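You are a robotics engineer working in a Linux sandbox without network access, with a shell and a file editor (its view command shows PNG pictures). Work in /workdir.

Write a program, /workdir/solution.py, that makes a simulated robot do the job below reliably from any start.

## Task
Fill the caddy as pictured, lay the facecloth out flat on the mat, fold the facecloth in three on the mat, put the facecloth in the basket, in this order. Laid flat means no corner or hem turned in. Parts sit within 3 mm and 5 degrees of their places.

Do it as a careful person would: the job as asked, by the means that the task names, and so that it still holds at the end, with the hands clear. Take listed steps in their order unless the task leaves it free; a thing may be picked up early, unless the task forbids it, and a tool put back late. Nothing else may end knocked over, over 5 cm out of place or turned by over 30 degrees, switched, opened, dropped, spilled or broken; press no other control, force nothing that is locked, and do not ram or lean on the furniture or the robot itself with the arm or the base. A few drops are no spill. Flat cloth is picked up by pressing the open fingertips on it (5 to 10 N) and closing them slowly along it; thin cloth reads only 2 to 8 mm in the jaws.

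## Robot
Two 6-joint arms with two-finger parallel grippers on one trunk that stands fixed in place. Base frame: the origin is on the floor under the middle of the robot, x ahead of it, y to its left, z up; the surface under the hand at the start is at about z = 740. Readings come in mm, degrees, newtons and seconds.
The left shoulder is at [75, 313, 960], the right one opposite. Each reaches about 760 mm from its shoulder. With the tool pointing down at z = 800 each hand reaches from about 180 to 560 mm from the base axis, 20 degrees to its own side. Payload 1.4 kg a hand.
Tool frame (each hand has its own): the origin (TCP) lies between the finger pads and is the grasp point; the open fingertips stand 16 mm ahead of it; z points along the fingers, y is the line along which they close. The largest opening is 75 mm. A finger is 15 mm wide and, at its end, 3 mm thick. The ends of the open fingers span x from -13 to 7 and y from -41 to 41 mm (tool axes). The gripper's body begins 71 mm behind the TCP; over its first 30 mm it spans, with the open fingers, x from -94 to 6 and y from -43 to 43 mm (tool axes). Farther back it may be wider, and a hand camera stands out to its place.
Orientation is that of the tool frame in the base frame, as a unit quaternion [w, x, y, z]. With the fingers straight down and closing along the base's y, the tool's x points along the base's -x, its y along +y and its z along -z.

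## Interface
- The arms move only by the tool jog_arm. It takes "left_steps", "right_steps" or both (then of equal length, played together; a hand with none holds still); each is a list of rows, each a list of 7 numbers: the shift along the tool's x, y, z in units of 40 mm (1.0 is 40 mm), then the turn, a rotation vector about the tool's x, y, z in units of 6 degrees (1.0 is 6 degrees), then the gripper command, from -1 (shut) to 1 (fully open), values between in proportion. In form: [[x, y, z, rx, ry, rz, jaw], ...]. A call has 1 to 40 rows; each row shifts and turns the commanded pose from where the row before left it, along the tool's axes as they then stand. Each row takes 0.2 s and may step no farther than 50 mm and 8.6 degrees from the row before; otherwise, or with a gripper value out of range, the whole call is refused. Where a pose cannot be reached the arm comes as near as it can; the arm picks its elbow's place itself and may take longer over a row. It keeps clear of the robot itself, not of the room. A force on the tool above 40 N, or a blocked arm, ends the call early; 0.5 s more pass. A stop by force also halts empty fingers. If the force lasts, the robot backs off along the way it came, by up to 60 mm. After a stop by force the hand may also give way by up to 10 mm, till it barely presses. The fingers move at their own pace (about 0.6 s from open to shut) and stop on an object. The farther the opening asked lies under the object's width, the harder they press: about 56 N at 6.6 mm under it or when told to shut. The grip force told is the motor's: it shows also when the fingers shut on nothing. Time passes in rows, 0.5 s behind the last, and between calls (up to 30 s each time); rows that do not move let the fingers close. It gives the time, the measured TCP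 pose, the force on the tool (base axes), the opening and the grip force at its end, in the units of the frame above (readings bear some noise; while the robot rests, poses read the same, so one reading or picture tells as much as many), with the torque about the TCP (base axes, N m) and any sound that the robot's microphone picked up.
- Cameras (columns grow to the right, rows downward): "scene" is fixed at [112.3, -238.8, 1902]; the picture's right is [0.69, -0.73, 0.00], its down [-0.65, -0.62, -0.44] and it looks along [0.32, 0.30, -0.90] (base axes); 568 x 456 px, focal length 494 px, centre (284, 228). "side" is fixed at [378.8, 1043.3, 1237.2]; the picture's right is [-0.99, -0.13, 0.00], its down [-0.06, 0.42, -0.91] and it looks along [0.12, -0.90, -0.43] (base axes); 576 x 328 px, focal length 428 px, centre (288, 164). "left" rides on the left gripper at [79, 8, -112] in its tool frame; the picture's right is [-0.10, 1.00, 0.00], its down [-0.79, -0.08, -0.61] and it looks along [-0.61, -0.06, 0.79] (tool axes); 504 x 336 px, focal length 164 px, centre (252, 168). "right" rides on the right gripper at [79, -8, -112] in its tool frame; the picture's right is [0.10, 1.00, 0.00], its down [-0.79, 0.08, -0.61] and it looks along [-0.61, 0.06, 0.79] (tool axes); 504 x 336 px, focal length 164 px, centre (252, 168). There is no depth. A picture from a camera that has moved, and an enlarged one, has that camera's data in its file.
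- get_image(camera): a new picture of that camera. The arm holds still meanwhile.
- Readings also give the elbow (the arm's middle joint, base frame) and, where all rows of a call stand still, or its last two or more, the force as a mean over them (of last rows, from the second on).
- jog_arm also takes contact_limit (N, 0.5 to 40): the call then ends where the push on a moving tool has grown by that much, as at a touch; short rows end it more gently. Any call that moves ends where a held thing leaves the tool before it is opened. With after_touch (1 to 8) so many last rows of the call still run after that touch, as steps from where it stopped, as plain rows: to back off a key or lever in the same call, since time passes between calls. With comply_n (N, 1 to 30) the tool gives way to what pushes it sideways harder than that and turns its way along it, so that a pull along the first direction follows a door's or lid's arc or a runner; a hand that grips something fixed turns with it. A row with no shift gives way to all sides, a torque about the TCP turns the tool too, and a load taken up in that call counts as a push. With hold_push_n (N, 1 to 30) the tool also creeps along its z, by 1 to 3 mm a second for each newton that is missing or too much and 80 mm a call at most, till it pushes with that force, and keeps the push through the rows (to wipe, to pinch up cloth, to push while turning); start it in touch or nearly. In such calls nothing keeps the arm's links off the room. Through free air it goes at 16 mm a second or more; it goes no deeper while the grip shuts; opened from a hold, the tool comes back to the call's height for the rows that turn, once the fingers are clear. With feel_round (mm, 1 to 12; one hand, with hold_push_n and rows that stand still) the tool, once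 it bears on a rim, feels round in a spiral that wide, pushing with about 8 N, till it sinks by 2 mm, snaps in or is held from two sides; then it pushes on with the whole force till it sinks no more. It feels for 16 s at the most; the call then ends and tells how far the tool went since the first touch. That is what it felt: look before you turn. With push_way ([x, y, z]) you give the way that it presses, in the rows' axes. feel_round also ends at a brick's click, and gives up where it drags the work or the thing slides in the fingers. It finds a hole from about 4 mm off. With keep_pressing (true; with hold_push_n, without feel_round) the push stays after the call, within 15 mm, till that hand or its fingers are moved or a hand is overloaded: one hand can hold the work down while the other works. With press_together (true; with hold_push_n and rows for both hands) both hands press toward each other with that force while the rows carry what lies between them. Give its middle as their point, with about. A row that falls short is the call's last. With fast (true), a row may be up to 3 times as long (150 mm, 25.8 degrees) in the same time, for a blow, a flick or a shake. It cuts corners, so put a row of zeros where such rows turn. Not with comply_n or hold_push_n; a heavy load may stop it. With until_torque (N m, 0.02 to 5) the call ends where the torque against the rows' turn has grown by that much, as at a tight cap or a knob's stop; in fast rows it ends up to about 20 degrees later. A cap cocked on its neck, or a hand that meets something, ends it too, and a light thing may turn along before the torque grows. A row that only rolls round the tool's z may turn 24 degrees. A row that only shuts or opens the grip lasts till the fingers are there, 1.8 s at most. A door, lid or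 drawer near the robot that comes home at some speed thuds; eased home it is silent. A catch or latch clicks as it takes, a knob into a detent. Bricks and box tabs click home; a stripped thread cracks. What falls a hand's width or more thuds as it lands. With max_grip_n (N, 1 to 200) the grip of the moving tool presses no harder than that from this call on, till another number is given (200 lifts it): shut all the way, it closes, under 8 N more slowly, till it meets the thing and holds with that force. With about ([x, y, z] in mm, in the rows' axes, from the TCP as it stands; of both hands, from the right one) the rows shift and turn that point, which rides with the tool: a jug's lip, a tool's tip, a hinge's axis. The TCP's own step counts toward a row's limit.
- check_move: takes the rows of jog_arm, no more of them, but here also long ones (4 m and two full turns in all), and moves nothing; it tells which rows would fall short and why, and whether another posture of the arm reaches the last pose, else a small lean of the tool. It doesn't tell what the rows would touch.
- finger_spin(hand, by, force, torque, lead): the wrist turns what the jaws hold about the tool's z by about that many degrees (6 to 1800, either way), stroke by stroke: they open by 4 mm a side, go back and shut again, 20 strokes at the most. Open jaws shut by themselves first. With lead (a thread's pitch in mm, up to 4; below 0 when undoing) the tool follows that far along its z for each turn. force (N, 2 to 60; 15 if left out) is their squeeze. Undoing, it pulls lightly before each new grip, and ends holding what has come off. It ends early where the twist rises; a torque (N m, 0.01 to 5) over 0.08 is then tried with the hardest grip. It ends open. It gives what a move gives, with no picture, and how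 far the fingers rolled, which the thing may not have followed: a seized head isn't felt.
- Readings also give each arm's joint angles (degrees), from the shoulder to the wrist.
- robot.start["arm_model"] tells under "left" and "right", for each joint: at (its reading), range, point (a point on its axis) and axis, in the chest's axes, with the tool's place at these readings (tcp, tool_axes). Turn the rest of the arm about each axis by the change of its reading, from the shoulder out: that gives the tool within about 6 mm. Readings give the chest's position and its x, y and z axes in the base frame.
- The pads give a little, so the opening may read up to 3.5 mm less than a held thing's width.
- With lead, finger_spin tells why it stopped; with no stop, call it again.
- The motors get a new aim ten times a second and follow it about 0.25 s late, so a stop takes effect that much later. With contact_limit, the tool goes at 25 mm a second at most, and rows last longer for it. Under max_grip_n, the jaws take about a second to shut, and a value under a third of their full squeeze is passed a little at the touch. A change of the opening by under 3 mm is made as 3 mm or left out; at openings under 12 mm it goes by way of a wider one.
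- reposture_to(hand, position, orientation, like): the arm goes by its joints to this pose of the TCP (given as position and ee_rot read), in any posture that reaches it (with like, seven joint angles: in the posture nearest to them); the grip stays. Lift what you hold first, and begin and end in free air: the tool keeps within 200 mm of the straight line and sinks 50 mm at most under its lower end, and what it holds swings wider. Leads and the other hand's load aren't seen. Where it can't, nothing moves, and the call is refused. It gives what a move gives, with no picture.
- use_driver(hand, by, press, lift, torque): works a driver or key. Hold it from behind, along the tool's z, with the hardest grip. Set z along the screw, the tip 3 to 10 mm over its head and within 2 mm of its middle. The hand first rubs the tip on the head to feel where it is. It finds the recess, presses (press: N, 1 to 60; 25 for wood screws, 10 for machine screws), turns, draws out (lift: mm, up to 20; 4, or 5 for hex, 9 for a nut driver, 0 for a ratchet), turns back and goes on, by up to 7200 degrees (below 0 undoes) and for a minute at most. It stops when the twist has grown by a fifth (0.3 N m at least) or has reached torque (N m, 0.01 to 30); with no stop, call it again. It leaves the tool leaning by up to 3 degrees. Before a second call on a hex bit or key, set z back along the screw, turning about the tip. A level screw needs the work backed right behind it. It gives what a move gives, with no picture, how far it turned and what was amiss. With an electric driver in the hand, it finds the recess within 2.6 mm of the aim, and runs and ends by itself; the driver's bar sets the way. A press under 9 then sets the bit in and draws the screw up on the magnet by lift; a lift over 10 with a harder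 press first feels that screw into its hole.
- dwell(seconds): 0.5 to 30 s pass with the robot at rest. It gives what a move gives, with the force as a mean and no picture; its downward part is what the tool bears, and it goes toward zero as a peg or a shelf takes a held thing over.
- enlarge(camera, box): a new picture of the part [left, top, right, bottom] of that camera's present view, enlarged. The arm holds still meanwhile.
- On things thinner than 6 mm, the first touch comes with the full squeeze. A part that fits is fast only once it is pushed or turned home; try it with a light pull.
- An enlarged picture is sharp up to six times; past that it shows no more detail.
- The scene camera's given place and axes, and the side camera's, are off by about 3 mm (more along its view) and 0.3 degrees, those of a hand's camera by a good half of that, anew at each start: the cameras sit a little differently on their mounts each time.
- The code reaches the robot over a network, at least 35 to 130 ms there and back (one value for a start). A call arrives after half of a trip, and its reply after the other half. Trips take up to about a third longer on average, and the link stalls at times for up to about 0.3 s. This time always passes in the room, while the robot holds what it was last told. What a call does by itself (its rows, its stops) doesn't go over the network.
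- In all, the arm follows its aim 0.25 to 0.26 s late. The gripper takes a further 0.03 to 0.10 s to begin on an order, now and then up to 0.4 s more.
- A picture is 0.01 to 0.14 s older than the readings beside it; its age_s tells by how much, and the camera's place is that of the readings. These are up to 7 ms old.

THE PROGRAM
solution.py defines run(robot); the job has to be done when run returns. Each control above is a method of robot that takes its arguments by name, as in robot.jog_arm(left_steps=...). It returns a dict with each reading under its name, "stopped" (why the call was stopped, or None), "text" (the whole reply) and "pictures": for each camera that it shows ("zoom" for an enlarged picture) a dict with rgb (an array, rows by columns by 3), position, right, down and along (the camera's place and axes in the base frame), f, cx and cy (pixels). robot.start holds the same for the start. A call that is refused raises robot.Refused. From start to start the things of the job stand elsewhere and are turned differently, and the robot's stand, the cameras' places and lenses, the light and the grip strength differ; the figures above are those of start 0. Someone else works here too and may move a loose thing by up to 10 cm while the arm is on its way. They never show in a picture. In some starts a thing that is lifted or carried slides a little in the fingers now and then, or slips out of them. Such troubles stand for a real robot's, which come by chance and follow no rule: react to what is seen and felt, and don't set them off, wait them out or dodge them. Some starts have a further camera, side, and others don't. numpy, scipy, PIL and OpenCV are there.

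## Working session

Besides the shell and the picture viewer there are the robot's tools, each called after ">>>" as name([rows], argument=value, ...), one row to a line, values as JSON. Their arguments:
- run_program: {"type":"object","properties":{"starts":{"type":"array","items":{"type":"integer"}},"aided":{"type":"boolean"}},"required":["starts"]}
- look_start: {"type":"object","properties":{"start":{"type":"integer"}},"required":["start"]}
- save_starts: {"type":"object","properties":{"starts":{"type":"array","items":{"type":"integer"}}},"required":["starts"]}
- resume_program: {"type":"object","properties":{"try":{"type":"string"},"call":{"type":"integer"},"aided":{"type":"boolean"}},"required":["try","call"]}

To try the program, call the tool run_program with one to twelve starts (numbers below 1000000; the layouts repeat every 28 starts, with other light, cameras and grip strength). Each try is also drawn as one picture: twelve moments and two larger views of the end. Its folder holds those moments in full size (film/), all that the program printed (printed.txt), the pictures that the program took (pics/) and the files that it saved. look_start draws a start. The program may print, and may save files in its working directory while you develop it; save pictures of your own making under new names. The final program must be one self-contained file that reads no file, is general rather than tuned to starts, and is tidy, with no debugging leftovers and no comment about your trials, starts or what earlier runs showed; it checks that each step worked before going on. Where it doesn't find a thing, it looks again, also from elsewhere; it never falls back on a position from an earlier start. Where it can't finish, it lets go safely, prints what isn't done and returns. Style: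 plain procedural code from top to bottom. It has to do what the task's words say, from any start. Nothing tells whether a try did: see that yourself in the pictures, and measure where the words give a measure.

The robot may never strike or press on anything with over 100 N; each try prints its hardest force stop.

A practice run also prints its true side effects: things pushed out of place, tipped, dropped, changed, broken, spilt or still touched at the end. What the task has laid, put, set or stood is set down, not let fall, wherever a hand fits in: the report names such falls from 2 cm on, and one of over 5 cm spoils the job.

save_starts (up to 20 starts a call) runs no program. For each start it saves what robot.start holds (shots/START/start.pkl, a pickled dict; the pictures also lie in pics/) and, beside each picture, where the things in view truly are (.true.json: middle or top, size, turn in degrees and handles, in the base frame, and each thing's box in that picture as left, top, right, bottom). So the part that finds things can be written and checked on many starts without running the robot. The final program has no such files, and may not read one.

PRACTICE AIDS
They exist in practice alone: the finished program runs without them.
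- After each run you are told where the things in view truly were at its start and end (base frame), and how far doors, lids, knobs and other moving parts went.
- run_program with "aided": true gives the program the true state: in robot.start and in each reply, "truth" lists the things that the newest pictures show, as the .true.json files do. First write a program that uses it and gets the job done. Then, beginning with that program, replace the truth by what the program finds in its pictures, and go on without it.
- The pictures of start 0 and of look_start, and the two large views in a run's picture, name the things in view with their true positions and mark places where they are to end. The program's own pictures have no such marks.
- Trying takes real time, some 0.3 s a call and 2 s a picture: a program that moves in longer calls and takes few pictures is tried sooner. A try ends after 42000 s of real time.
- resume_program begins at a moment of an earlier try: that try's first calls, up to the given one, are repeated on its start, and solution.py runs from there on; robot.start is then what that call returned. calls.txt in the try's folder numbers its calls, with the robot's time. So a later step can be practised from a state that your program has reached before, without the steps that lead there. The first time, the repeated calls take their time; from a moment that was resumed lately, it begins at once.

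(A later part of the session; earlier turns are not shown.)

```bash
cd /workdir && cat src/p8_see_cloth.py src/p9_cloth.py
```

```text
# ---------------------------------------------------------------- seeing the cloth and the basket

CLOTH = 290.0               # side of the facecloth
CLOTH_TOP = MAT_TOP + 3
BASKET_SIZE, BASKET_TOP = (150.0, 340.0), TABLE + 32


def warmth(c):
    """About 0.55 for the cloth, 0.4 for wicker and 0 or less for the table and the mat."""
    return (c[..., 0] - c[..., 2]) / (c[..., 0] + 0.15)


def goldenness(c):
    """About 0.38 for the cloth and 0.22 for wicker."""
    return (c[..., 1] - c[..., 2]) / (c[..., 0] + 0.1)


def find_basket():
    place = S["mat"][:2] + [90, -400]
    grid = level_grid(place - [290, 400], place + [260, 300], (TABLE + BASKET_TOP) / 2, 2.0)
    for cam in views_of(place, [block(place, 200, 300, BASKET_TOP)]):
        colours = cv2.GaussianBlur(from_above(cam, balanced(cam), grid), (0, 0), 1.5)
        wicker = ramp(warmth(colours), 0.12, 0.28) * (1 - 0.55 * ramp(goldenness(colours), 0.28, 0.34))
        score, pose = best_matches(wicker, grid, lambda x, y: slab(x, y, BASKET_SIZE, 25), 215, np.arange(-48, 49, 4.0))[0]
        score, pose = best_matches(wicker, grid, lambda x, y: slab(x, y, BASKET_SIZE, 25), 215, pose[2] + np.arange(-3, 4.0))[0]
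        print("basket", round(score, 2), pose)  # dbg
        if score > 0.45:
            S["basket"] = pose
            return True
    return False


def cloth_mask(cam, grid):
    """The largest patch of the cloth's colour on this grid; the basket and the caddy are told apart from it."""
    def hidden_by(place, size, top):
        body = block(place, size[0] / 2 + 5, size[1] / 2 + 5, top, place[2])
        return sample(shadow_mask(cam, [body], 1), project(cam, grid)) > 0.5

    colours = from_above(cam, cv2.GaussianBlur(balanced(cam), (0, 0), 0.7), grid)
    golden = cv2.GaussianBlur(goldenness(colours), (0, 0), 1.5) > 0.315
    solid = ndimage.binary_closing(ndimage.binary_opening(golden, iterations=3), iterations=5)
    mask = (warmth(colours) > 0.27) & ~hidden_by(S["caddy"], CADDY_SIZE, CADDY_TOP + 60)
    mask &= solid | ~hidden_by(S["basket"], BASKET_SIZE, BASKET_TOP)
    labels, count = ndimage.label(ndimage.binary_opening(mask, iterations=1))
    core = ndimage.sum(golden, labels, np.arange(count + 1))
    return ndimage.binary_fill_holes(labels == core[1:].argmax() + 1) if count else mask & False


def outline_of(mask, grid):
    """Points a millimetre apart round the patch, anticlockwise as seen from above."""
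    cells = max(cv2.findContours(mask.astype(np.uint8), cv2.RETR_EXTERNAL, cv2.CHAIN_APPROX_NONE)[0], key=len)[:, 0]
    points = ndimage.gaussian_filter1d(grid[cells[:, 1], cells[:, 0], :2], 1.5, axis=0, mode="wrap")
    if cv2.contourArea(points.astype(np.float32), oriented=True) < 0:
        points = points[::-1]
    points = np.r_[points, points[:1]]
    lengths = np.r_[0, np.cumsum(np.linalg.norm(np.diff(points, axis=0), axis=1))]
    return np.stack([np.interp(np.arange(lengths[-1]), lengths, points[:, k]) for k in (0, 1)], 1)


def cross(a, b):
    return a[..., 0] * b[..., 1] - a[..., 1] * b[..., 0]


def leftward(v):
    return vec(-v[1], v[0])


def corners_of(outline, span=30):
    """The outline's corners in order.

    Blunt is how far a corner falls short of where its two edges meet; its flaw runs from 0,
    for a square corner with straight edges, to 1.3 for a fold or a bunched tip.
    """
    after, before = np.roll(outline, -span, 0) - outline, np.roll(outline, span, 0) - outline
    angle = np.degrees(np.arctan2(cross(after, before), (after * before).sum(1))) % 360
    corners = []
    for i in np.flatnonzero((angle == ndimage.minimum_filter1d(angle, 2 * span + 1, mode="wrap")) & (angle < 132)):
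        around = np.roll(outline, -i, 0) - outline[i]
        a, b = unit(around[45] - around[14]), unit(around[-45] - around[-14])
        blunt = norm(around[14] + a * cross(around[-14] - around[14], b) / max(cross(a, b), 0.2))
        inward = heading(unit(around[70]) + unit(around[-70]))
        stray = np.abs([cross(around[:80], direction(inward - 45)), cross(around[-80:], direction(inward + 45))]).max()
        corners.append({"index": i, "point": outline[i], "inward": unit(a + b), "blunt": blunt,
                        "angle": float(np.degrees(np.arctan2(cross(a, b), a @ b)) % 360),
                        "flaw": float(np.clip((stray - 4) / 12 + blunt / 25, 0, 1.3))})
    return corners


def describe_cloth(cam, low, high):
    grid = level_grid(low, high, CLOTH_TOP, 1.0)
    mask = cloth_mask(cam, grid)
    if mask.sum() < 6000:
        return None
    outline = outline_of(mask, grid)
    return {"outline": outline, "corners": corners_of(outline), "area": float(mask.sum()), "centre": grid[mask].mean(0)[:2]}


def look_at_cloth():
    """The cloth's outline, corners, area and centre as the scene camera sees them with the hands out of the way."""
    for cam in views_of(S["mat"][:2] - [50, 200]):
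        cloth = describe_cloth(cam, S["mat"][:2] - [280, 750], S["mat"][:2] + [260, 400])
        if cloth is not None:
            low, high = cloth["outline"].min(0) - 30, cloth["outline"].max(0) + 30
            cam = scene_view(block((low + high) / 2, *(high - low) / 2, CLOTH_TOP))
            cloth = describe_cloth(cam, low, high) or cloth
            debug_cloth(cam, cloth)  # dbg
            return cloth
    return None


def edge_between(cloth, first, second):
    count = (second["index"] - first["index"]) % len(cloth["outline"])
    return np.roll(cloth["outline"], -first["index"], 0)[:count + 1]


def bulge(edge):
    """The farthest that an edge strays from the straight line between its ends."""
    return float(np.abs(cross(edge - edge[0], unit(edge[-1] - edge[0]))).max())


def four_corners(cloth):
    """Near left, near right, far right and far left corner if the outline has just these four, else None."""
    corners = cloth["corners"]
    if len(corners) != 4:
        return None
    first = int(np.argmax([corner["point"] @ vec(-1, 1) for corner in corners]))
    return corners[first:] + corners[:first]


def lies_flat(cloth):
    """Whether the cloth shows its whole area and four full edges and corners, and lies square on the mat."""
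    corners = four_corners(cloth)
    if corners is None:
        return False
    edges = [edge_between(cloth, a, b) for a, b in zip(corners, corners[1:] + corners[:1])]
    print("flat?", round(cloth["area"] / CLOTH ** 2, 3), [(round(norm(e[-1] - e[0])), round(bulge(e))) for e in edges], [(round(c["angle"]), round(c["blunt"])) for c in corners], round(beyond(cloth["outline"], S["mat"], MAT_SIZE).max()), round(heading(edges[0][0] - edges[0][-1]) - 90))  # dbg
    return (cloth["area"] > 0.95 * CLOTH ** 2
            and all(norm(edge[-1] - edge[0]) > CLOTH - 22 and bulge(edge) < 14 for edge in edges)
            and all(abs(corner["angle"] - 90) < 15 and corner["blunt"] < 7 for corner in corners)
            and beyond(cloth["outline"], S["mat"], MAT_SIZE).max() < 3)


def strip_of(cloth):
    """Middle, direction (to the left), length and width of the least rectangle round the cloth."""
    centre, (a, b), angle = cv2.minAreaRect(cloth["outline"].astype(np.float32))
    along = direction(angle if a > b else angle + 90)
    return vec(*centre), along * np.sign(along[1]), max(a, b), min(a, b)


def is_folded(cloth, slack=0.0):
    """Whether the cloth forms an even strip of its full length and a third of its width."""
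    _, _, length, width = strip_of(cloth)
    print("strip?", round(length), round(width), round(cloth["area"] / length / width, 2), round(cloth["area"] / CLOTH ** 2, 3))  # dbg
    return (abs(length - CLOTH) < 22 + slack and -14 - slack < width - CLOTH / 3 < 24 + slack
            and cloth["area"] > (0.84 - slack / 200) * length * width)


def is_in_basket(cloth):
    """Whether all of the cloth shows inside the basket's rim."""
    at_rim = on_level(S["scene"], project(S["scene"], np.c_[cloth["outline"], np.full(len(cloth["outline"]), CLOTH_TOP)]), BASKET_TOP)
    print("over rim", round(beyond(at_rim, S["basket"], BASKET_SIZE).max(), 1))  # dbg
    return beyond(at_rim, S["basket"], BASKET_SIZE).max() < 2


# ---------------------------------------------------------------- handling cloth

PINCH = 40.0                            # opening of the fingers before a pinch
GATHER = PINCH / 2 - 3                  # how far each finger travels in a pinch
SIDE_INSET, HEM_INSET = 26, 17          # where a corner is pinched
CLOTH_GRIP = 40.0


def fingertip_pose(p, yaw, pitch):
    """The tool pose whose lowest fingertip edges are at p."""
    R = attitude(yaw, pitch)
    return p - R @ vec(np.clip(pitch - 3, -13, 7), 0, 16), R


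def reach_for(hand, p, yaw, least=0, most=80, lifts=(0,), room=3.0):
    """The steepest pose that puts the fingertips at p, heading as near to yaw as may be, or None.

    Near the table the hand may lean less far, or its camera would touch.
    """
    swivel = wrap(yaw - heading(from_shoulder(hand, p)))
    for pitch in range(least, int(min(most, 43 + 0.4 * (p[2] - MAT_TOP))) + 1, 3):
        for keep in (1.0, 0.75) if pitch < 24 else (1.0, 0.75, 0.5, 0.25, 0.0):
            pose = fingertip_pose(p, yaw - (1 - keep) * swivel, pitch)
            if reachable(hand, [raised(pose, lift) for lift in lifts], room):
                return pose
    return None


def hand_body(hand, pose):
    return hand_points(PINCH) * [1, SIDE[hand], 1] @ pose[1].T + pose[0]


def hands_apart(poses):
    """The least gap between the two hands and forearms at these poses."""
    bodies = []
    for hand, (P, R) in poses.items():
        joints = forward(hand, solve(hand, P, R)[0])[3]
        links = np.r_[np.linspace(joints[2], joints[3], 6), np.linspace(joints[3], P - 110 * R[:, 2], 4)]
        body = hand_body(hand, (P, R))
        bodies.append((np.r_[body, links], np.r_[np.zeros(len(body)), np.full(len(links), 45)]))
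    (a, ra), (b, rb) = bodies
    return float((np.linalg.norm(a[:, None] - b, axis=-1) - ra[:, None] - rb).min())


def clear_of_things(hand, pose):
    points = hand_body(hand, pose)
    to_rim = np.maximum(np.abs(beyond(points, S["basket"], BASKET_SIZE) + 2), points[:, 2] - BASKET_TOP)
    return gap_to_things(points) > 12 and to_rim.min() > 7


def pinch_choices(hand, p, yaw, least):
    """Poses for a pinch at p, each with a cost for its lean and for its twist from the heading yaw."""
    swivel = wrap(yaw - heading(from_shoulder(hand, p)))
    for twist in (0, 10, 20, 35, 50, 70):
        for pitch in range(least, 44, 3):
            pose = fingertip_pose(at(p, CLOTH_TOP - 1), yaw - np.sign(swivel) * twist, pitch)
            if reachable(hand, [pose, raised(pose, 50)], 3) and clear_of_things(hand, pose):
                yield twist + 0.8 * pitch, pose
                break


def pinch_poses(wishes, least=0):
    """Poses for a pinch at (place, yaw) with each hand, clear of each other and of everything else, or None."""
    choices = product(*(islice(pinch_choices(hand, p, yaw, int(least)), 3) for hand, (p, yaw) in wishes.items()))
    for choice in sorted(choices, key=lambda choice: sum(cost for cost, _ in choice)):
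        poses = {hand: pose for hand, (_, pose) in zip(wishes, choice)}
        if len(poses) == 1 or hands_apart(poses) > 40:
            return poses
    return None


def shift_hands(shifts, rows, jaws=None, **options):
    """Shift the aims of the hands evenly over so many rows, while the fingers ease to their new opening."""
    tracks = {}
    for hand, shift in shifts.items():
        P, R = forward(hand, S["aim"][hand])[:2]
        tracks[hand] = [inverse(hand, P + share * shift, R, S["aim"][hand])[0] for share in np.arange(1, rows + 1) / rows]
    return send(tracks, jaws, ease=True, **options)


def toward_each_other(hands, distance):
    """For two hands, shifts along their closing lines by which they approach each other."""
    if len(hands) == 1:
        return {hand: np.zeros(3) for hand in hands}
    poses = {hand: tool_pose(hand) for hand in hands}
    across = poses["left"][0] - poses["right"][0]
    return {hand: -SIDE[hand] * distance * at(R[:, 1], 0) * np.sign(R[:, 1] @ across) for hand, (_, R) in poses.items()}


def holds_cloth(hands):
    return all(opening(hand) > 1.2 for hand in hands)


def bear_down(hands, push):
    """Let the fingertips sink till they press with this force, and keep them pressing."""
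    for hand in hands:
        press(hand, push, 9)
        P, R = forward(hand, S["aim"][hand])[:2]
        S["aim"][hand] = inverse(hand, at(P, reading(hand)[0][2] - 8), R, S["aim"][hand])[0]


def lift_off(hands):
    shift_hands({hand: UP * 30 for hand in hands}, 2)
    for hand in hands:
        renew_aim(hand, S["aim"][hand])


def pinch(poses, width=PINCH, shifts=None, push=6.5):
    """Press the open fingertips on the cloth, close them slowly and lift a little. Returns whether all hold cloth."""
    rise(poses, 880)
    over = {hand: reach_for(hand, at(pose[0], 880), yaw_of(pose), room=1) or raised(pose, 50) for hand, pose in poses.items()}
    if (move({hand: [over[hand], raised(pose, 50)] for hand, pose in poses.items()}, {hand: width for hand in poses}, straight=False)
            or move({hand: [raised(pose, 14)] for hand, pose in poses.items()}, speed=120)):
        return False
    settle({hand: raised(pose, 8) for hand, pose in poses.items()}, 3, 1)
    bear_down(poses, push)
    shift_hands(shifts or toward_each_other(poses, 0.8 * GATHER), int(width / 5), {hand: 0 for hand in poses}, max_grip_n=CLOTH_GRIP)
    grip({hand: 0 for hand in poses})
    for hand in poses: show(hand, "shut")  # dbg
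    lift_off(poses)
    print("pinched", [opening(hand) for hand in poses])  # dbg
    return holds_cloth(poses)


def poses_along(way):
    """Tool poses that take the fingertips through a list of {hand: (point, yaw)}, or None."""
    paths = {hand: [reach_for(hand, *wishes[hand], room=1.5) for wishes in way] for hand in way[0]}
    return None if any(pose is None for path in paths.values() for pose in path) else paths


def lead_cloth(way, speed=200, still=0):
    """Take the fingertips along this way. Returns whether they got there with the cloth."""
    paths = poses_along(way)
    if paths is None:
        print("UNREACHABLE", way)  # dbg
        return False
    stopped = move(paths, speed=speed, still=still)
    if stopped or not holds_cloth(paths): print("LOST CLOTH", stopped, [opening(h) for h in paths])  # dbg
    return not stopped and holds_cloth(paths)


def release(hands, width=PINCH):
    shift_hands(toward_each_other(hands, -GATHER - 4), 6, {hand: width for hand in hands})
    rise(hands, 850, speed=150)


def stroke_out(push):
    """Let go with both hands while they press and move apart, which smooths out what the fingers had gathered."""
    bear_down(HANDS, push)
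    shift_hands(toward_each_other(HANDS, -36), 8, {hand: 60 for hand in HANDS})
    for hand in HANDS: show(hand, "stroked")  # dbg
    lift_off(HANDS)
    rise(HANDS, 850, speed=150)


def lower_and_release(hands):
    """Set down whatever the hands still hold, straight below or nearby, and let go."""
    held = [hand for hand in hands if S["jaw"][hand] == 0 and holds_cloth([hand])]
    rise([hand for hand in hands if hand not in held], 880)
    spots = {}
    for hand in held:
        pose = tool_pose(hand)
        spot = at(pose[0], CLOTH_TOP + 12)
        spot[0] = np.clip(spot[0], S["mat"][0] - 130, S["mat"][0] + 90)
        while reach_for(hand, spot, yaw_of(pose)) is None and norm(from_shoulder(hand, spot)) > 400:
            spot[:2] -= 15 * unit(from_shoulder(hand, spot))
        spot[2] += 35 * (abs(beyond(spot, S["basket"], BASKET_SIZE)) < 30)
        spots[hand] = spot, yaw_of(pose)
    if spots:
        lead_cloth([spots], 150)
    for hand in hands:
        release([hand])


def hem_wishes(edge, inset):
    """Where and how the hands pinch a hem, so far from its ends. It runs from left to right, as the outline does."""
    wishes = {}
    for hand, line in zip(HANDS, (edge, edge[::-1])):
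        inward = SIDE[hand] * leftward(unit(line[inset + 25] - line[inset - 15]))
        wishes[hand] = line[inset] + HEM_INSET * inward, heading(inward)
    return wishes


# ---------------------------------------------------------------- laying the cloth flat

SLANT = 28.0                # a cloth laid this far askew offers one of its sides to the hands
TRIES = 22                  # moves allowed for getting the cloth flat


def hems_of(cloth, slant, stalls):
    """Stretches of the outline that may be hems within reach, the most promising first.

    Each comes with the heading in which it faces and the flaws of its ends. Of a cloth that was laid
    at a slant, the side that it offers is preferred to the hem just held, the more so after each stall.
    """
    corners, hems, wanted = cloth["corners"], [], slant - 90 * np.sign(slant)
    ends = [(corner, corners[(i + step) % len(corners)]) for i, corner in enumerate(corners) for step in (1, 2)]
    for corner in corners:
        onward, back = ({"index": corner["index"] + length, "flaw": 1.5} for length in (250, -250))
        ends += [(corner, onward), (back, corner)]
    for pair in ends:
        edge, flaws = edge_between(cloth, *pair), [end["flaw"] for end in pair]
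        facing, chord = heading(leftward(edge[-1] - edge[0])), norm(edge[-1] - edge[0])
        fault = (max(0, CLOTH - 15 - len(edge)) / 45 + max(0, len(edge) - CLOTH - 15) / 15 + (len(edge) - chord) / 40
                 + abs(facing - wanted) / 120 + 2 * min(flaws) + max(flaws) + 0.7 * stalls * (facing * slant > 0))
        if chord > 170 and (abs(facing) < 82 or abs(facing - wanted) < 26) and fault < 6:
            hems.append((fault, edge, facing, flaws))
    for h in sorted(hems, key=lambda hem: hem[0])[:3]: print("hem", h[1][0], len(h[1]), round(h[2]), np.round(h[3], 2).tolist(), round(h[0], 2))  # dbg
    return [hem[1:] for hem in sorted(hems, key=lambda hem: hem[0])]


def lay_out(wishes, poses, half, slant):
    """Lift the cloth by a hem till it hangs free, then lay it on the mat from the far side toward the robot.

    The hands are held 2 * half apart, and the cloth comes to lie turned by slant.
    """
    centre = S["mat"][:2] + [abs(slant) / 5 - 10, -0.6 * slant]
    twist = {hand: float(np.clip(wrap(yaw_of(poses[hand]) - wishes[hand][1]), -35, 35)) for hand in HANDS}

    def pair(ahead, z, turned, twisted=0.0):
        way = direction(turned * slant)
        return {hand: (at(centre + ahead * way + SIDE[hand] * half * leftward(way), z), turned * slant + twisted * twist[hand])
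                for hand in HANDS}

    far, near = min(190, 728 - centre[0]), HEM_INSET - CLOTH / 2
    for turned in (0.6, 0.3, 0.0):
        lift = [{hand: (at(wishes[hand][0], 810), yaw_of(poses[hand])) for hand in HANDS},
                pair(-40, 900, 0), pair(50, 1030, 0), pair(far, 1030, turned)]
        lay = [pair(far - 25, 995, turned), pair(far - 110, 915, 0.4 + 0.6 * turned), pair(far - 200, 830, 1, 0.5),
               pair(far - 270, 775, 1, 1), pair(near, 762, 1, 1), pair(near, MAT_TOP + 4, 1, 1)]
        if not slant or poses_along(lift[-1:] + lay[:2]):
            break
    print("ACTION spread", round(half), slant, turned, [(round(yaw_of(p)), round(pitch_of(p)), round(twist[h])) for h, p in poses.items()])  # dbg
    if pinch(poses) and lead_cloth(lift, still=2) and lead_cloth(lay, 170):
        stroke_out(5)
        return True
    lower_and_release(HANDS)
    return False


def drag(cloth, inset):
    """Take the cloth by a corner that sticks out and draw it across the mat, so that other corners come to light."""
    x, y = S["mat"][:2]
    way = 1 if cloth["centre"][1] < y + 60 else -1
    places = [(corner["point"] + inset * corner["inward"], heading(-corner["inward"]))
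              for corner in sorted(cloth["corners"], key=lambda corner: corner["angle"] - way * corner["point"][1])]
    for hand, (p, yaw) in product(HANDS[::-way], places + [(cloth["centre"], 0.0)]):
        straight = heading(from_shoulder(hand, p))
        swivel = wrap(yaw - straight)
        poses = pinch_poses({hand: (p, straight + (np.clip(swivel, -100, 100) if abs(swivel) < 135 else wrap(swivel + 180)))})
        if poses is not None:
            break
    else:
        return
    goal = vec(x - 15, y + way * 110)
    while reach_for(hand, at(goal, 790), 60 * way, most=30) is None and way * (goal[1] - y) > -100:
        goal[1] -= way * 10
    stages = [(at(p, 795), yaw_of(poses[hand]))]
    if way * (goal[1] - p[1]) < 180:
        stages += [(at(goal, 920), 30 * way), (vec(x - 30, y - way * 150, 1060), 30 * way)]
    stages += [(at(goal - [0, 20 * way], 790), 60 * way), (at(goal, CLOTH_TOP + 3), 60 * way)]
    print("ACTION drag", hand, p, goal, len(stages), round(yaw_of(poses[hand])), round(pitch_of(poses[hand])))  # dbg
    if pinch(poses) and lead_cloth([{hand: stage} for stage in stages], 150):
        release([hand])
    else:
        lower_and_release([hand])


def lay_flat():
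    """Work the cloth until it is seen to lie flat on the mat. Returns it as seen, or None.

    A hem with two good corners is laid straight. Otherwise the cloth is laid askew, and then taken
    by the side next to the better corner, since that side falls open.
    """
    slant, best, stalls, favour = 0.0, 0.0, 0, 0.2
    for attempt in range(TRIES + 1):
        cloth = look_at_cloth()
        if cloth is None or lies_flat(cloth):
            return cloth
        if attempt == TRIES:
            return None
        share, inset = cloth["area"] / CLOTH ** 2, SIDE_INSET + (0, -4, 3)[attempt % 3]
        best, stalls = max(best, share), 0 if share > best + 0.03 else stalls + 1
        hopeless = beyond(cloth["centre"], S["mat"], MAT_SIZE) > 0 or stalls >= (3 if share < 0.8 else 5)
        for edge, facing, flaws in [] if hopeless else hems_of(cloth, slant, stalls):
            wishes = hem_wishes(edge, inset)
            poses = pinch_poses(wishes)
            if poses is not None:
                break
        else:
            drag(cloth, inset + 11)
            slant, best = 0.0, 0.0
            continue
        whole = max(flaws) < 0.45 and len(edge) > CLOTH - 22
        repeated = stalls > 0 and slant == 0 and abs(facing) < 30
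        turning = 0.0 if (whole or share > 0.92) and not repeated else SLANT * np.sign(flaws[1] - flaws[0] + favour)
        length = CLOTH - 2 if whole else min(CLOTH - 2, len(edge) + 12)
        if lay_out(wishes, poses, length / 2 - inset - GATHER + 2, turning):
            slant, favour = turning, -favour if turning else favour


# ---------------------------------------------------------------- folding, and into the basket

# The way of the pinched hem in a fold: how far short of the far hem, and how high above the cloth.
FOLD_WAY = [(255, 22), (130, 140), (35, 70), (71, 30), (83, 10)]


def fold_in_three(cloth):
    """Carry the near hem out toward the far one and back, so that the cloth lies in three layers on its far third.

    Returns the cloth as then seen, or None unless it is an even strip on the mat.
    """
    near_left, near_right, far_right, far_left = four_corners(cloth)
    wishes = hem_wishes(edge_between(cloth, near_left, near_right), SIDE_INSET)
    across = unit(leftward(far_right["point"] - far_left["point"]))
    far_middle = (far_left["point"] + far_right["point"]) / 2
    half = norm(wishes["left"][0] - wishes["right"][0]) / 2 - GATHER + 7
    way = [{hand: (at(far_middle - short * across + SIDE[hand] * half * leftward(across), CLOTH_TOP + height), heading(across))
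            for hand in HANDS} for short, height in FOLD_WAY]
    ends = [reach_for(hand, *way[-1][hand], room=1.5) for hand in HANDS]
    poses = pinch_poses(wishes, min(24, max(24 if pose is None else pitch_of(pose) for pose in ends)))
    if poses is None:
        return None
    print("ACTION fold", [round(pitch_of(p)) for p in poses.values()], [p and round(pitch_of(p)) for p in ends])  # dbg
    if pinch(poses) and lead_cloth(way[:2], 130) and lead_cloth(way[2:], 110):
        stroke_out(3.5)
    else:
        lower_and_release(HANDS)
    cloth = look_at_cloth()
    side("folded", at(far_middle - 50 * across, 760), 170)  # dbg
    on_mat = cloth is not None and beyond(cloth["outline"], S["mat"], MAT_SIZE).max() < 8
    return cloth if on_mat and is_folded(cloth) else None


def draw_into_basket(cloth):
    """Grip all three layers at the strip's right end and draw it lengthwise over the rim into the basket."""
    centre, along, length, _ = strip_of(cloth)
    spine = cloth["outline"][np.abs(cross(along, cloth["outline"] - centre)) < 12]
    end = centre + along * ((spine - centre) @ along).min()
    width, held, yaw = 55.0, end + 46 * along, heading(along) - 90
    pose = reach_for("right", at(end + (width / 2 - 6) * along, CLOTH_TOP + 2), yaw, lifts=(0, 50))
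    if pose is None:
        return
    # The inner finger rests on the cloth and stays put, while the outer one, rolled lower, sweeps the layers to it.
    R = rot(np.radians(7) * at(-leftward(along), 0)) @ pose[1]
    pose = pose[0] + (pose[1] - R) @ TIP, R
    basket, axis = S["basket"][:2], direction(S["basket"][2] + 90)
    stop = basket - axis * (min(length, CLOTH + 5) / 2 - 36)
    last = next((z for z in range(754, 800, 4) if reach_for("right", at(stop, z), S["basket"][2], room=1.5)), 800)
    ahead = [at(basket + axis * 160, 815), at(basket, 815), at(stop + 20 * axis, max(785, last + 10))]
    way = [(at(held - 25 * along, 800), yaw)] + [(p, S["basket"][2]) for p in ahead if (held - p[:2]) @ axis > 35]
    way.append((at(stop, last), S["basket"][2]))
    print("ACTION basket", end, stop, last, round(pitch_of(pose)))  # dbg
    if pinch({"right": pose}, width, {"right": at(along, 0) * 0.45 * width}, 9) and lead_cloth([{"right": p} for p in way], 120):
        release(["right"], 45)
    else:
        lower_and_release(["right"])


def put_in_basket(cloth):
    """Returns whether the cloth is seen to lie in the basket, still folded."""
    find_basket()
    for _ in range(4):
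        draw_into_basket(cloth)
        find_basket()
        cloth = look_at_cloth()
        if cloth is None or not is_folded(cloth, 25):
            return False
        if is_in_basket(cloth):
            return True
    return False
```

```bash
cd /workdir && cat dev/head.py dev/h.py dev/build.py
```

```text
import sys; sys.path.insert(0,'/workdir/dev')
import build; build.load(globals())
exec(open('/workdir/dev/h.py').read())
# dev helpers, exec'd into the namespace of the program parts
import os, time, builtins, pickle
from PIL import Image
np.set_printoptions(precision=1,suppress=True,linewidth=200)
START=int(os.getcwd().split('start')[-1].split('_')[0]) if 'start' in os.getcwd() else -1
T0=time.time()
def print(*a):
    with open('log.txt','a') as f: builtins.print(*a,file=f)
def tr(name,r=None):
    for t in (r or S['reply']).get('truth',[]):
        if name in t['name']: return t
def show(h,tag=''):
    r=S['reply']; P,R=tool_pose(h)
    print(tag,h,r['clock'],'P',P,'lag',np.round(S['aim'][h]-angles(h),2).tolist(),'F',r.get(h+'_mean force',r[h+'_wrist_force']),'w',r[h+'_grip_width'],r[h+'_grip_force'],r['stopped'] or '')
def keep(tag,cam):
    S['n']=S.get('n',0)+1
    Image.fromarray(cam['rgb']).save(f"s{S['n']:02d}_{tag}.png")
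    pickle.dump(cam,open(f"s{S['n']:02d}_{tag}.pkl",'wb'))
def snap(tag,p,rad,cams=('side',)):
    for cam in cams:
        if cam in HANDS: r=S['robot'].get_image(camera=cam); z=r['pictures'][cam]
        else:
            if 'cams' not in S: S['cams']=dict(S['robot'].start.get('pictures',{}))
            if cam not in S['cams']: S['cams'][cam]=S['robot'].get_image(camera=cam)['pictures'][cam]
            c=S['cams'][cam]; u=project(c,p); k=c['f']*rad/norm(np.array(p)-c['position'])
            H,W=c['rgb'].shape[:2]
            r=S['robot'].enlarge(camera=cam,box=[int(max(0,u[0]-k)),int(max(0,u[1]-k*H/W)),int(min(W,u[0]+k)),int(min(H,u[1]+k*H/W))]); z=r['pictures']['zoom']
        keep(tag,z)
    t=tr('facecloth',r)
    if t: print(tag,np.array(t['own_corners']).astype(int).tolist(),t['lies_open'],t['top_z'])
    return t
def checkpoint(name):
    r=S['robot'].dwell(seconds=0.5); 
    pickle.dump({k:v for k,v in S.items() if k not in('robot','reply')},open(f'ck_{name}.pkl','wb')); print('CHECKPOINT',name,r['clock'])
def restore(robot,path):
    S.update(pickle.load(open(path,'rb'))); S['robot']=robot; S['reply']=robot.start; S['n']=0
def _draw(cam,edges,vis,col,im):
    for p in project(cam,edges[vis,0]):
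        if 0<=p[0]<im.shape[1] and 0<=p[1]<im.shape[0]: im[int(p[1]),int(p[0])]=col
def debug_fit(tag,cam,name,pose,share):
    print(tag,S.get('n',0)+1,name,None if pose is None else (pose[0],np.degrees(rotvec(pose[1]))),round(share,2))
    S['n']=S.get('n',0)+1; im=cam['rgb'].copy()
    if pose is not None:
        _,e,_,v=item_edges(cam,name,pose); _draw(cam,e,v,(0,255,0),im)
    S['dbg']=(f"s{S['n']:02d}_{tag}.png",im); Image.fromarray(im).save(S['dbg'][0])
    pickle.dump(dict(cam=cam,name=name,pose=pose,tool=tool_pose('left'),caddy=S['caddy'],mat=S['mat'],items=dict(S['items']),seated=list(S['seated']),case=S.pop('case',None)),open(f"s{S['n']:02d}_{tag}.pkl",'wb'))
def debug_caddy(m,x,found):
    print('caddy fit',np.round(x,2).tolist(),found.sum(),len(found))
    _draw(m[0],m[1],m[3],(255,0,255),S['dbg'][1]); Image.fromarray(S['dbg'][1]).save(S['dbg'][0])
def debug_cloth(cam,cloth):
    keep('cloth',cam)
    t=tr('facecloth',S['robot'].dwell(seconds=0.5)) if 'truth' in S['start'] else None
    print('LOOK',S['n'],round(S['reply']['clock']),cloth and round(cloth['area']/CLOTH**2,3),t and (np.array(t['own_corners']).astype(int).tolist(),t['lies_open'],t['top_z']))
def side(tag,p=None,rad=220):
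    cams=('side',) if 'side' in S['start']['pictures'] else ('scene',)
    snap(tag,at(S['mat'],780) if p is None else p,rad,cams)

def debug_case(view,name,pose,spread,lowest): S['case']=(pose,spread,lowest)
TN={'shampoo':'shampoo','lotion':'lotion','soap':'soap','dental kit':'dental'}
def true_item(name):
    """true foot minus the middle of the pocket's rim, and tilt"""
    c=tr('onyx caddy')
    if c: S['tc']=c
    t=tr(TN[name])
    if t is None or 'tc' not in S: return ''
    c=S['tc']; p=at(c['centre'],768)+turn(c['yaw']+90)[:,1]*POCKETS[name][0]
    return f"TRUE {np.array(t['centre'])-UP*ITEMS[name][1][2]/2-p} tilt {t.get('tilt')} yaw {t['yaw']}"
TRIES,ROUNDS=14,2
import glob,sys
FILES=lambda:sorted(glob.glob('/workdir/src/p*.py'))
def source(): return ''.join(l for f in FILES() for l in open(f) if not l.rstrip().endswith('# dbg'))
def load(ns):
    for k in ('debug_fit','debug_caddy','debug_cloth','debug_case','show','side','true_item','checkpoint'): ns.setdefault(k,lambda *a:None)
    for f in FILES(): exec(compile(open(f).read(),f,'exec'),ns)
if __name__=='__main__': open(sys.argv[1] if len(sys.argv)>1 else '/workdir/solution.py','w').write(source())
```

>>> run_program(starts=[158,159,160,161,162,163,179,182], aided=true)

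```text
start 158: the program ran to its end; ended at 429 s after 313 calls; force stops 0; side effects: none; picture: runs/024_start158/film.png
truly, at the start (base frame, mm): orange shampoo bottle middle [308.0, 255.0, 778.0], turned -132.0 degrees; white lotion bottle middle [425.0, 339.0, 778.0], turned -28.0 degrees; pink soap pack middle [398.0, 425.0, 764.0], turned 134.0 degrees; blue dental kit middle [451.0, 244.0, 782.0], turned -117.0 degrees; facecloth middle [365.0, -348.0, 761.0], its own corners [[379.0, -351.0, 743.0], [343.0, -440.0, 743.0], [285.0, -459.0, 746.0], [352.0, -220.0, 743.0]], 29% lying open; mat top [470.0, 10.0, 744.0], turned -90.0 degrees; basket top [584.0, -416.0, 744.0], turned -79.0 degrees; onyx caddy middle [550.0, 310.0, 754.0], turned -90.0 degrees
truly, at the end (base frame, mm): orange shampoo bottle middle [549.0, 372.0, 784.0], turned -107.0 degrees; white lotion bottle middle [549.0, 331.0, 784.0], turned -27.0 degrees; pink soap pack middle [550.0, 292.0, 770.0], turned 90.0 degrees; blue dental kit middle [550.0, 250.0, 788.0], turned 91.0 degrees; facecloth middle [365.0, -348.0, 761.0], its own corners [[379.0, -351.0, 743.0], [343.0, -440.0, 743.0], [285.0, -459.0, 746.0], [352.0, -220.0, 743.0]], 29% lying open; mat top [470.0, 10.0, 744.0], turned -90.0 degrees; basket top [584.0, -416.0, 744.0], turned -79.0 degrees; spectacle case middle [395.0, -735.0, 753.0], turned -4.0 degrees; perfume middle [475.0, -650.0, 753.0], turned 2.0 degrees

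start 159: the program ran to its end; ended at 519 s after 398 calls; force stops 0; side effects: none; picture: runs/024_start159/film.png
truly, at the start (base frame, mm): orange shampoo bottle middle [460.0, 343.0, 778.0], turned 116.0 degrees; white lotion bottle middle [578.0, 354.0, 778.0], turned 91.0 degrees; pink soap pack middle [518.0, 272.0, 764.0], turned 29.0 degrees; blue dental kit middle [533.0, 331.0, 782.0], turned -113.0 degrees; facecloth middle [485.0, -378.0, 760.0], its own corners [[511.0, -372.0, 743.0], [512.0, -472.0, 753.0], [380.0, -478.0, 744.0], [485.0, -248.0, 743.0]], 34% lying open; mat top [570.0, 10.0, 744.0], turned -90.0 degrees; basket top [691.0, -415.0, 744.0], turned -85.0 degrees
truly, at the end (base frame, mm): orange shampoo bottle middle [674.0, 375.0, 782.0], turned -81.0 degrees; white lotion bottle middle [649.0, 332.0, 784.0], turned 62.0 degrees; pink soap pack middle [649.0, 290.0, 770.0], turned 90.0 degrees; blue dental kit middle [651.0, 250.0, 788.0], turned -90.0 degrees; facecloth middle [485.0, -378.0, 760.0], its own corners [[511.0, -372.0, 743.0], [512.0, -472.0, 753.0], [380.0, -478.0, 744.0], [485.0, -248.0, 743.0]], 34% lying open; mat top [570.0, 10.0, 744.0], turned -90.0 degrees; basket top [691.0, -415.0, 744.0], turned -85.0 degrees; spectacle case middle [495.0, -735.0, 753.0], turned -4.0 degrees

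start 160: the program ran to its end; ended at 472 s after 351 calls; force stops 0; side effects: none; picture: runs/024_start160/film.png
truly, at the start (base frame, mm): orange shampoo bottle middle [498.0, 285.0, 778.0], turned 176.0 degrees; white lotion bottle middle [428.0, 457.0, 778.0], turned 136.0 degrees; pink soap pack middle [397.0, 391.0, 764.0], turned -133.0 degrees; blue dental kit middle [370.0, 329.0, 782.0], turned -60.0 degrees; facecloth middle [454.0, -289.0, 761.0], its own corners [[468.0, -289.0, 743.0], [445.0, -382.0, 743.0], [375.0, -403.0, 746.0], [438.0, -155.0, 744.0]], 31% lying open; mat top [520.0, 60.0, 744.0], turned -90.0 degrees; basket top [639.0, -369.0, 744.0], turned -81.0 degrees; onyx caddy middle [600.0, 360.0, 754.0], turned -90.0 degrees
truly, at the end (base frame, mm): orange shampoo bottle middle [600.0, 423.0, 784.0], turned -34.0 degrees; white lotion bottle middle [601.0, 382.0, 784.0], turned 105.0 degrees; pink soap pack middle [599.0, 340.0, 770.0], turned 90.0 degrees; blue dental kit middle [601.0, 301.0, 788.0], turned -90.0 degrees; facecloth middle [454.0, -289.0, 761.0], its own corners [[468.0, -289.0, 743.0], [445.0, -382.0, 743.0], [375.0, -403.0, 746.0], [438.0, -155.0, 744.0]], 31% lying open; mat top [520.0, 60.0, 744.0], turned -90.0 degrees; basket top [639.0, -369.0, 744.0], turned -81.0 degrees; spectacle case middle [445.0, -685.0, 753.0], turned -4.0 degrees; perfume middle [525.0, -600.0, 753.0], turned 2.0 degrees; mailer left front ear middle [383.0, -879.0, 741.0], turned to -0.0 degrees (shut 90.0, open 0.0)
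truly, parts that move: mailer left front ear turns from 90 (shut) to 0 (open) degrees: -0 at the start, -0 to -0 on the way, -0 at the end

start 161: the program ran to its end; ended at 372 s after 283 calls; force stops 0; side effects: none; picture: runs/024_start161/film.png
truly, at the start (base frame, mm): orange shampoo bottle middle [563.0, 303.0, 778.0], turned -69.0 degrees; white lotion bottle middle [472.0, 338.0, 778.0], turned 28.0 degrees; pink soap pack middle [559.0, 196.0, 764.0], turned 88.0 degrees; blue dental kit middle [506.0, 265.0, 782.0], turned -107.0 degrees; facecloth middle [484.0, -419.0, 762.0], its own corners [[494.0, -416.0, 742.0], [512.0, -515.0, 743.0], [514.0, -548.0, 743.0], [403.0, -308.0, 743.0]], 30% lying open; mat top [570.0, -40.0, 744.0], turned -90.0 degrees; basket top [703.0, -433.0, 744.0], turned -94.0 degrees
truly, at the end (base frame, mm): orange shampoo bottle middle [649.0, 322.0, 784.0], turned -99.0 degrees; white lotion bottle middle [651.0, 281.0, 784.0], turned -180.0 degrees; pink soap pack middle [649.0, 240.0, 770.0], turned 90.0 degrees; blue dental kit middle [649.0, 199.0, 788.0], turned -90.0 degrees; facecloth middle [484.0, -419.0, 762.0], its own corners [[494.0, -416.0, 742.0], [512.0, -515.0, 743.0], [514.0, -548.0, 743.0], [403.0, -308.0, 743.0]], 30% lying open; mat top [570.0, -40.0, 744.0], turned -90.0 degrees; basket top [703.0, -433.0, 744.0], turned -94.0 degrees

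start 162: the program ran to its end; ended at 273 s after 218 calls; force stops 0; side effects: none; picture: runs/024_start162/film.png
truly, at the start (base frame, mm): orange shampoo bottle middle [527.0, 317.0, 778.0], turned -42.0 degrees; white lotion bottle middle [470.0, 245.0, 778.0], turned -121.0 degrees; pink soap pack middle [355.0, 201.0, 764.0], turned 111.0 degrees; blue dental kit middle [533.0, 244.0, 782.0], turned -84.0 degrees; facecloth middle [465.0, -409.0, 763.0], its own corners [[474.0, -402.0, 742.0], [483.0, -506.0, 743.0], [480.0, -540.0, 743.0], [405.0, -287.0, 743.0]], 28% lying open; mat top [520.0, -40.0, 744.0], turned -90.0 degrees; basket top [650.0, -407.0, 744.0], turned -90.0 degrees; basket middle [650.0, -407.0, 756.0], turned -90.0 degrees
truly, at the end (base frame, mm): orange shampoo bottle middle [600.0, 322.0, 784.0], turned -146.0 degrees; white lotion bottle middle [600.0, 281.0, 784.0], turned -121.0 degrees; pink soap pack middle [600.0, 240.0, 770.0], turned -90.0 degrees; blue dental kit middle [600.0, 199.0, 788.0], turned -90.0 degrees; facecloth middle [465.0, -409.0, 763.0], its own corners [[474.0, -402.0, 742.0], [483.0, -506.0, 743.0], [480.0, -540.0, 743.0], [405.0, -287.0, 743.0]], 28% lying open; mat top [520.0, -40.0, 744.0], turned -90.0 degrees; basket top [650.0, -407.0, 744.0], turned -90.0 degrees; spectacle case middle [445.0, -785.0, 753.0], turned -4.0 degrees

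start 163: the program ran to its end; ended at 270 s after 213 calls; force stops 0; side effects: none; picture: runs/024_start163/film.png
truly, at the start (base frame, mm): orange shampoo bottle middle [423.0, 446.0, 778.0], turned 28.0 degrees; white lotion bottle middle [445.0, 308.0, 778.0], turned 102.0 degrees; pink soap pack middle [321.0, 280.0, 764.0], turned -153.0 degrees; blue dental kit middle [428.0, 231.0, 782.0], turned -108.0 degrees; facecloth middle [395.0, -353.0, 762.0], its own corners [[408.0, -351.0, 742.0], [410.0, -449.0, 743.0], [400.0, -486.0, 744.0], [338.0, -232.0, 743.0]], 29% lying open; mat top [470.0, 10.0, 744.0], turned -90.0 degrees; basket top [558.0, -368.0, 744.0], turned -89.0 degrees; onyx caddy middle [550.0, 310.0, 754.0], turned -90.0 degrees
truly, at the end (base frame, mm): orange shampoo bottle middle [551.0, 371.0, 784.0], turned 21.0 degrees; white lotion bottle middle [549.0, 332.0, 784.0], turned 136.0 degrees; pink soap pack middle [549.0, 291.0, 770.0], turned -90.0 degrees; blue dental kit middle [550.0, 250.0, 788.0], turned 90.0 degrees; facecloth middle [395.0, -353.0, 762.0], its own corners [[408.0, -351.0, 742.0], [410.0, -449.0, 743.0], [400.0, -486.0, 744.0], [338.0, -232.0, 743.0]], 29% lying open; mat top [470.0, 10.0, 744.0], turned -90.0 degrees; basket top [558.0, -368.0, 744.0], turned -89.0 degrees; spectacle case middle [395.0, -735.0, 753.0], turned -4.0 degrees; perfume middle [475.0, -650.0, 753.0], turned 2.0 degrees; mailer left inner wall middle [422.0, -851.0, 741.0], turned to 0.0 degrees (shut 90.0, open 0.0)
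truly, parts that move: mailer left inner wall turns from 90 (shut) to 0 (open) degrees: 0 at the start, 0 to 0 on the way, 0 at the end

start 179: the program ran to its end; ended at 252 s after 208 calls; force stops 0; side effects: none; picture: runs/024_start179/film.png
truly, at the start (base frame, mm): orange shampoo bottle middle [533.0, 408.0, 778.0], turned 8.0 degrees; white lotion bottle middle [392.0, 451.0, 778.0], turned 127.0 degrees; pink soap pack middle [506.0, 479.0, 764.0], turned 87.0 degrees; blue dental kit middle [358.0, 265.0, 782.0], turned -89.0 degrees; facecloth middle [399.0, -287.0, 760.0], its own corners [[425.0, -275.0, 743.0], [418.0, -372.0, 744.0], [336.0, -417.0, 769.0], [385.0, -153.0, 743.0]], 32% lying open; mat top [520.0, 60.0, 744.0], turned -90.0 degrees; basket top [595.0, -327.0, 744.0], turned -90.0 degrees; onyx caddy middle [600.0, 360.0, 754.0], turned -90.0 degrees; basket middle [595.0, -327.0, 756.0], turned -90.0 degrees
truly, at the end (base frame, mm): orange shampoo bottle middle [599.0, 422.0, 784.0], turned 3.0 degrees; white lotion bottle middle [599.0, 382.0, 784.0], turned 97.0 degrees; pink soap pack middle [599.0, 342.0, 771.0], turned -90.0 degrees; blue dental kit middle [600.0, 299.0, 788.0], turned 91.0 degrees; facecloth middle [399.0, -287.0, 760.0], its own corners [[425.0, -275.0, 743.0], [418.0, -372.0, 744.0], [336.0, -417.0, 769.0], [385.0, -153.0, 743.0]], 32% lying open; mat top [520.0, 60.0, 744.0], turned -90.0 degrees; basket top [595.0, -327.0, 744.0], turned -90.0 degrees; spectacle case middle [445.0, -685.0, 753.0], turned -4.0 degrees; mailer left front ear middle [383.0, -879.0, 741.0], turned to -0.0 degrees (shut 90.0, open 0.0); perfume middle [525.0, -600.0, 753.0], turned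 2.0 degrees
truly, parts that move: mailer left front ear turns from 90 (shut) to 0 (open) degrees: -0 at the start, -0 to -0 on the way, -0 at the end

start 182: the program ran to its end; ended at 247 s after 195 calls; force stops 0; side effects: none; picture: runs/024_start182/film.png
truly, at the start (base frame, mm): orange shampoo bottle middle [356.0, 324.0, 778.0], turned -154.0 degrees; white lotion bottle middle [462.0, 382.0, 778.0], turned -120.0 degrees; pink soap pack middle [320.0, 178.0, 764.0], turned -6.0 degrees; blue dental kit middle [454.0, 224.0, 782.0], turned -89.0 degrees; facecloth middle [369.0, -428.0, 762.0], its own corners [[387.0, -430.0, 743.0], [365.0, -522.0, 744.0], [399.0, -446.0, 801.0], [360.0, -295.0, 743.0]], 27% lying open; mat top [470.0, -40.0, 744.0], turned -90.0 degrees; basket top [564.0, -407.0, 744.0], turned -95.0 degrees; onyx caddy middle [550.0, 260.0, 754.0], turned -90.0 degrees
truly, at the end (base frame, mm): orange shampoo bottle middle [550.0, 322.0, 784.0], turned -154.0 degrees; white lotion bottle middle [549.0, 281.0, 784.0], turned -135.0 degrees; pink soap pack middle [552.0, 240.0, 771.0], turned 90.0 degrees; blue dental kit middle [550.0, 199.0, 788.0], turned 90.0 degrees; facecloth middle [369.0, -428.0, 762.0], its own corners [[387.0, -430.0, 743.0], [365.0, -522.0, 744.0], [399.0, -446.0, 801.0], [360.0, -295.0, 743.0]], 27% lying open; mat top [470.0, -40.0, 744.0], turned -90.0 degrees; basket top [564.0, -407.0, 744.0], turned -95.0 degrees; spectacle case middle [395.0, -785.0, 753.0], turned -4.0 degrees; perfume middle [475.0, -700.0, 753.0], turned 2.0 degrees
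```

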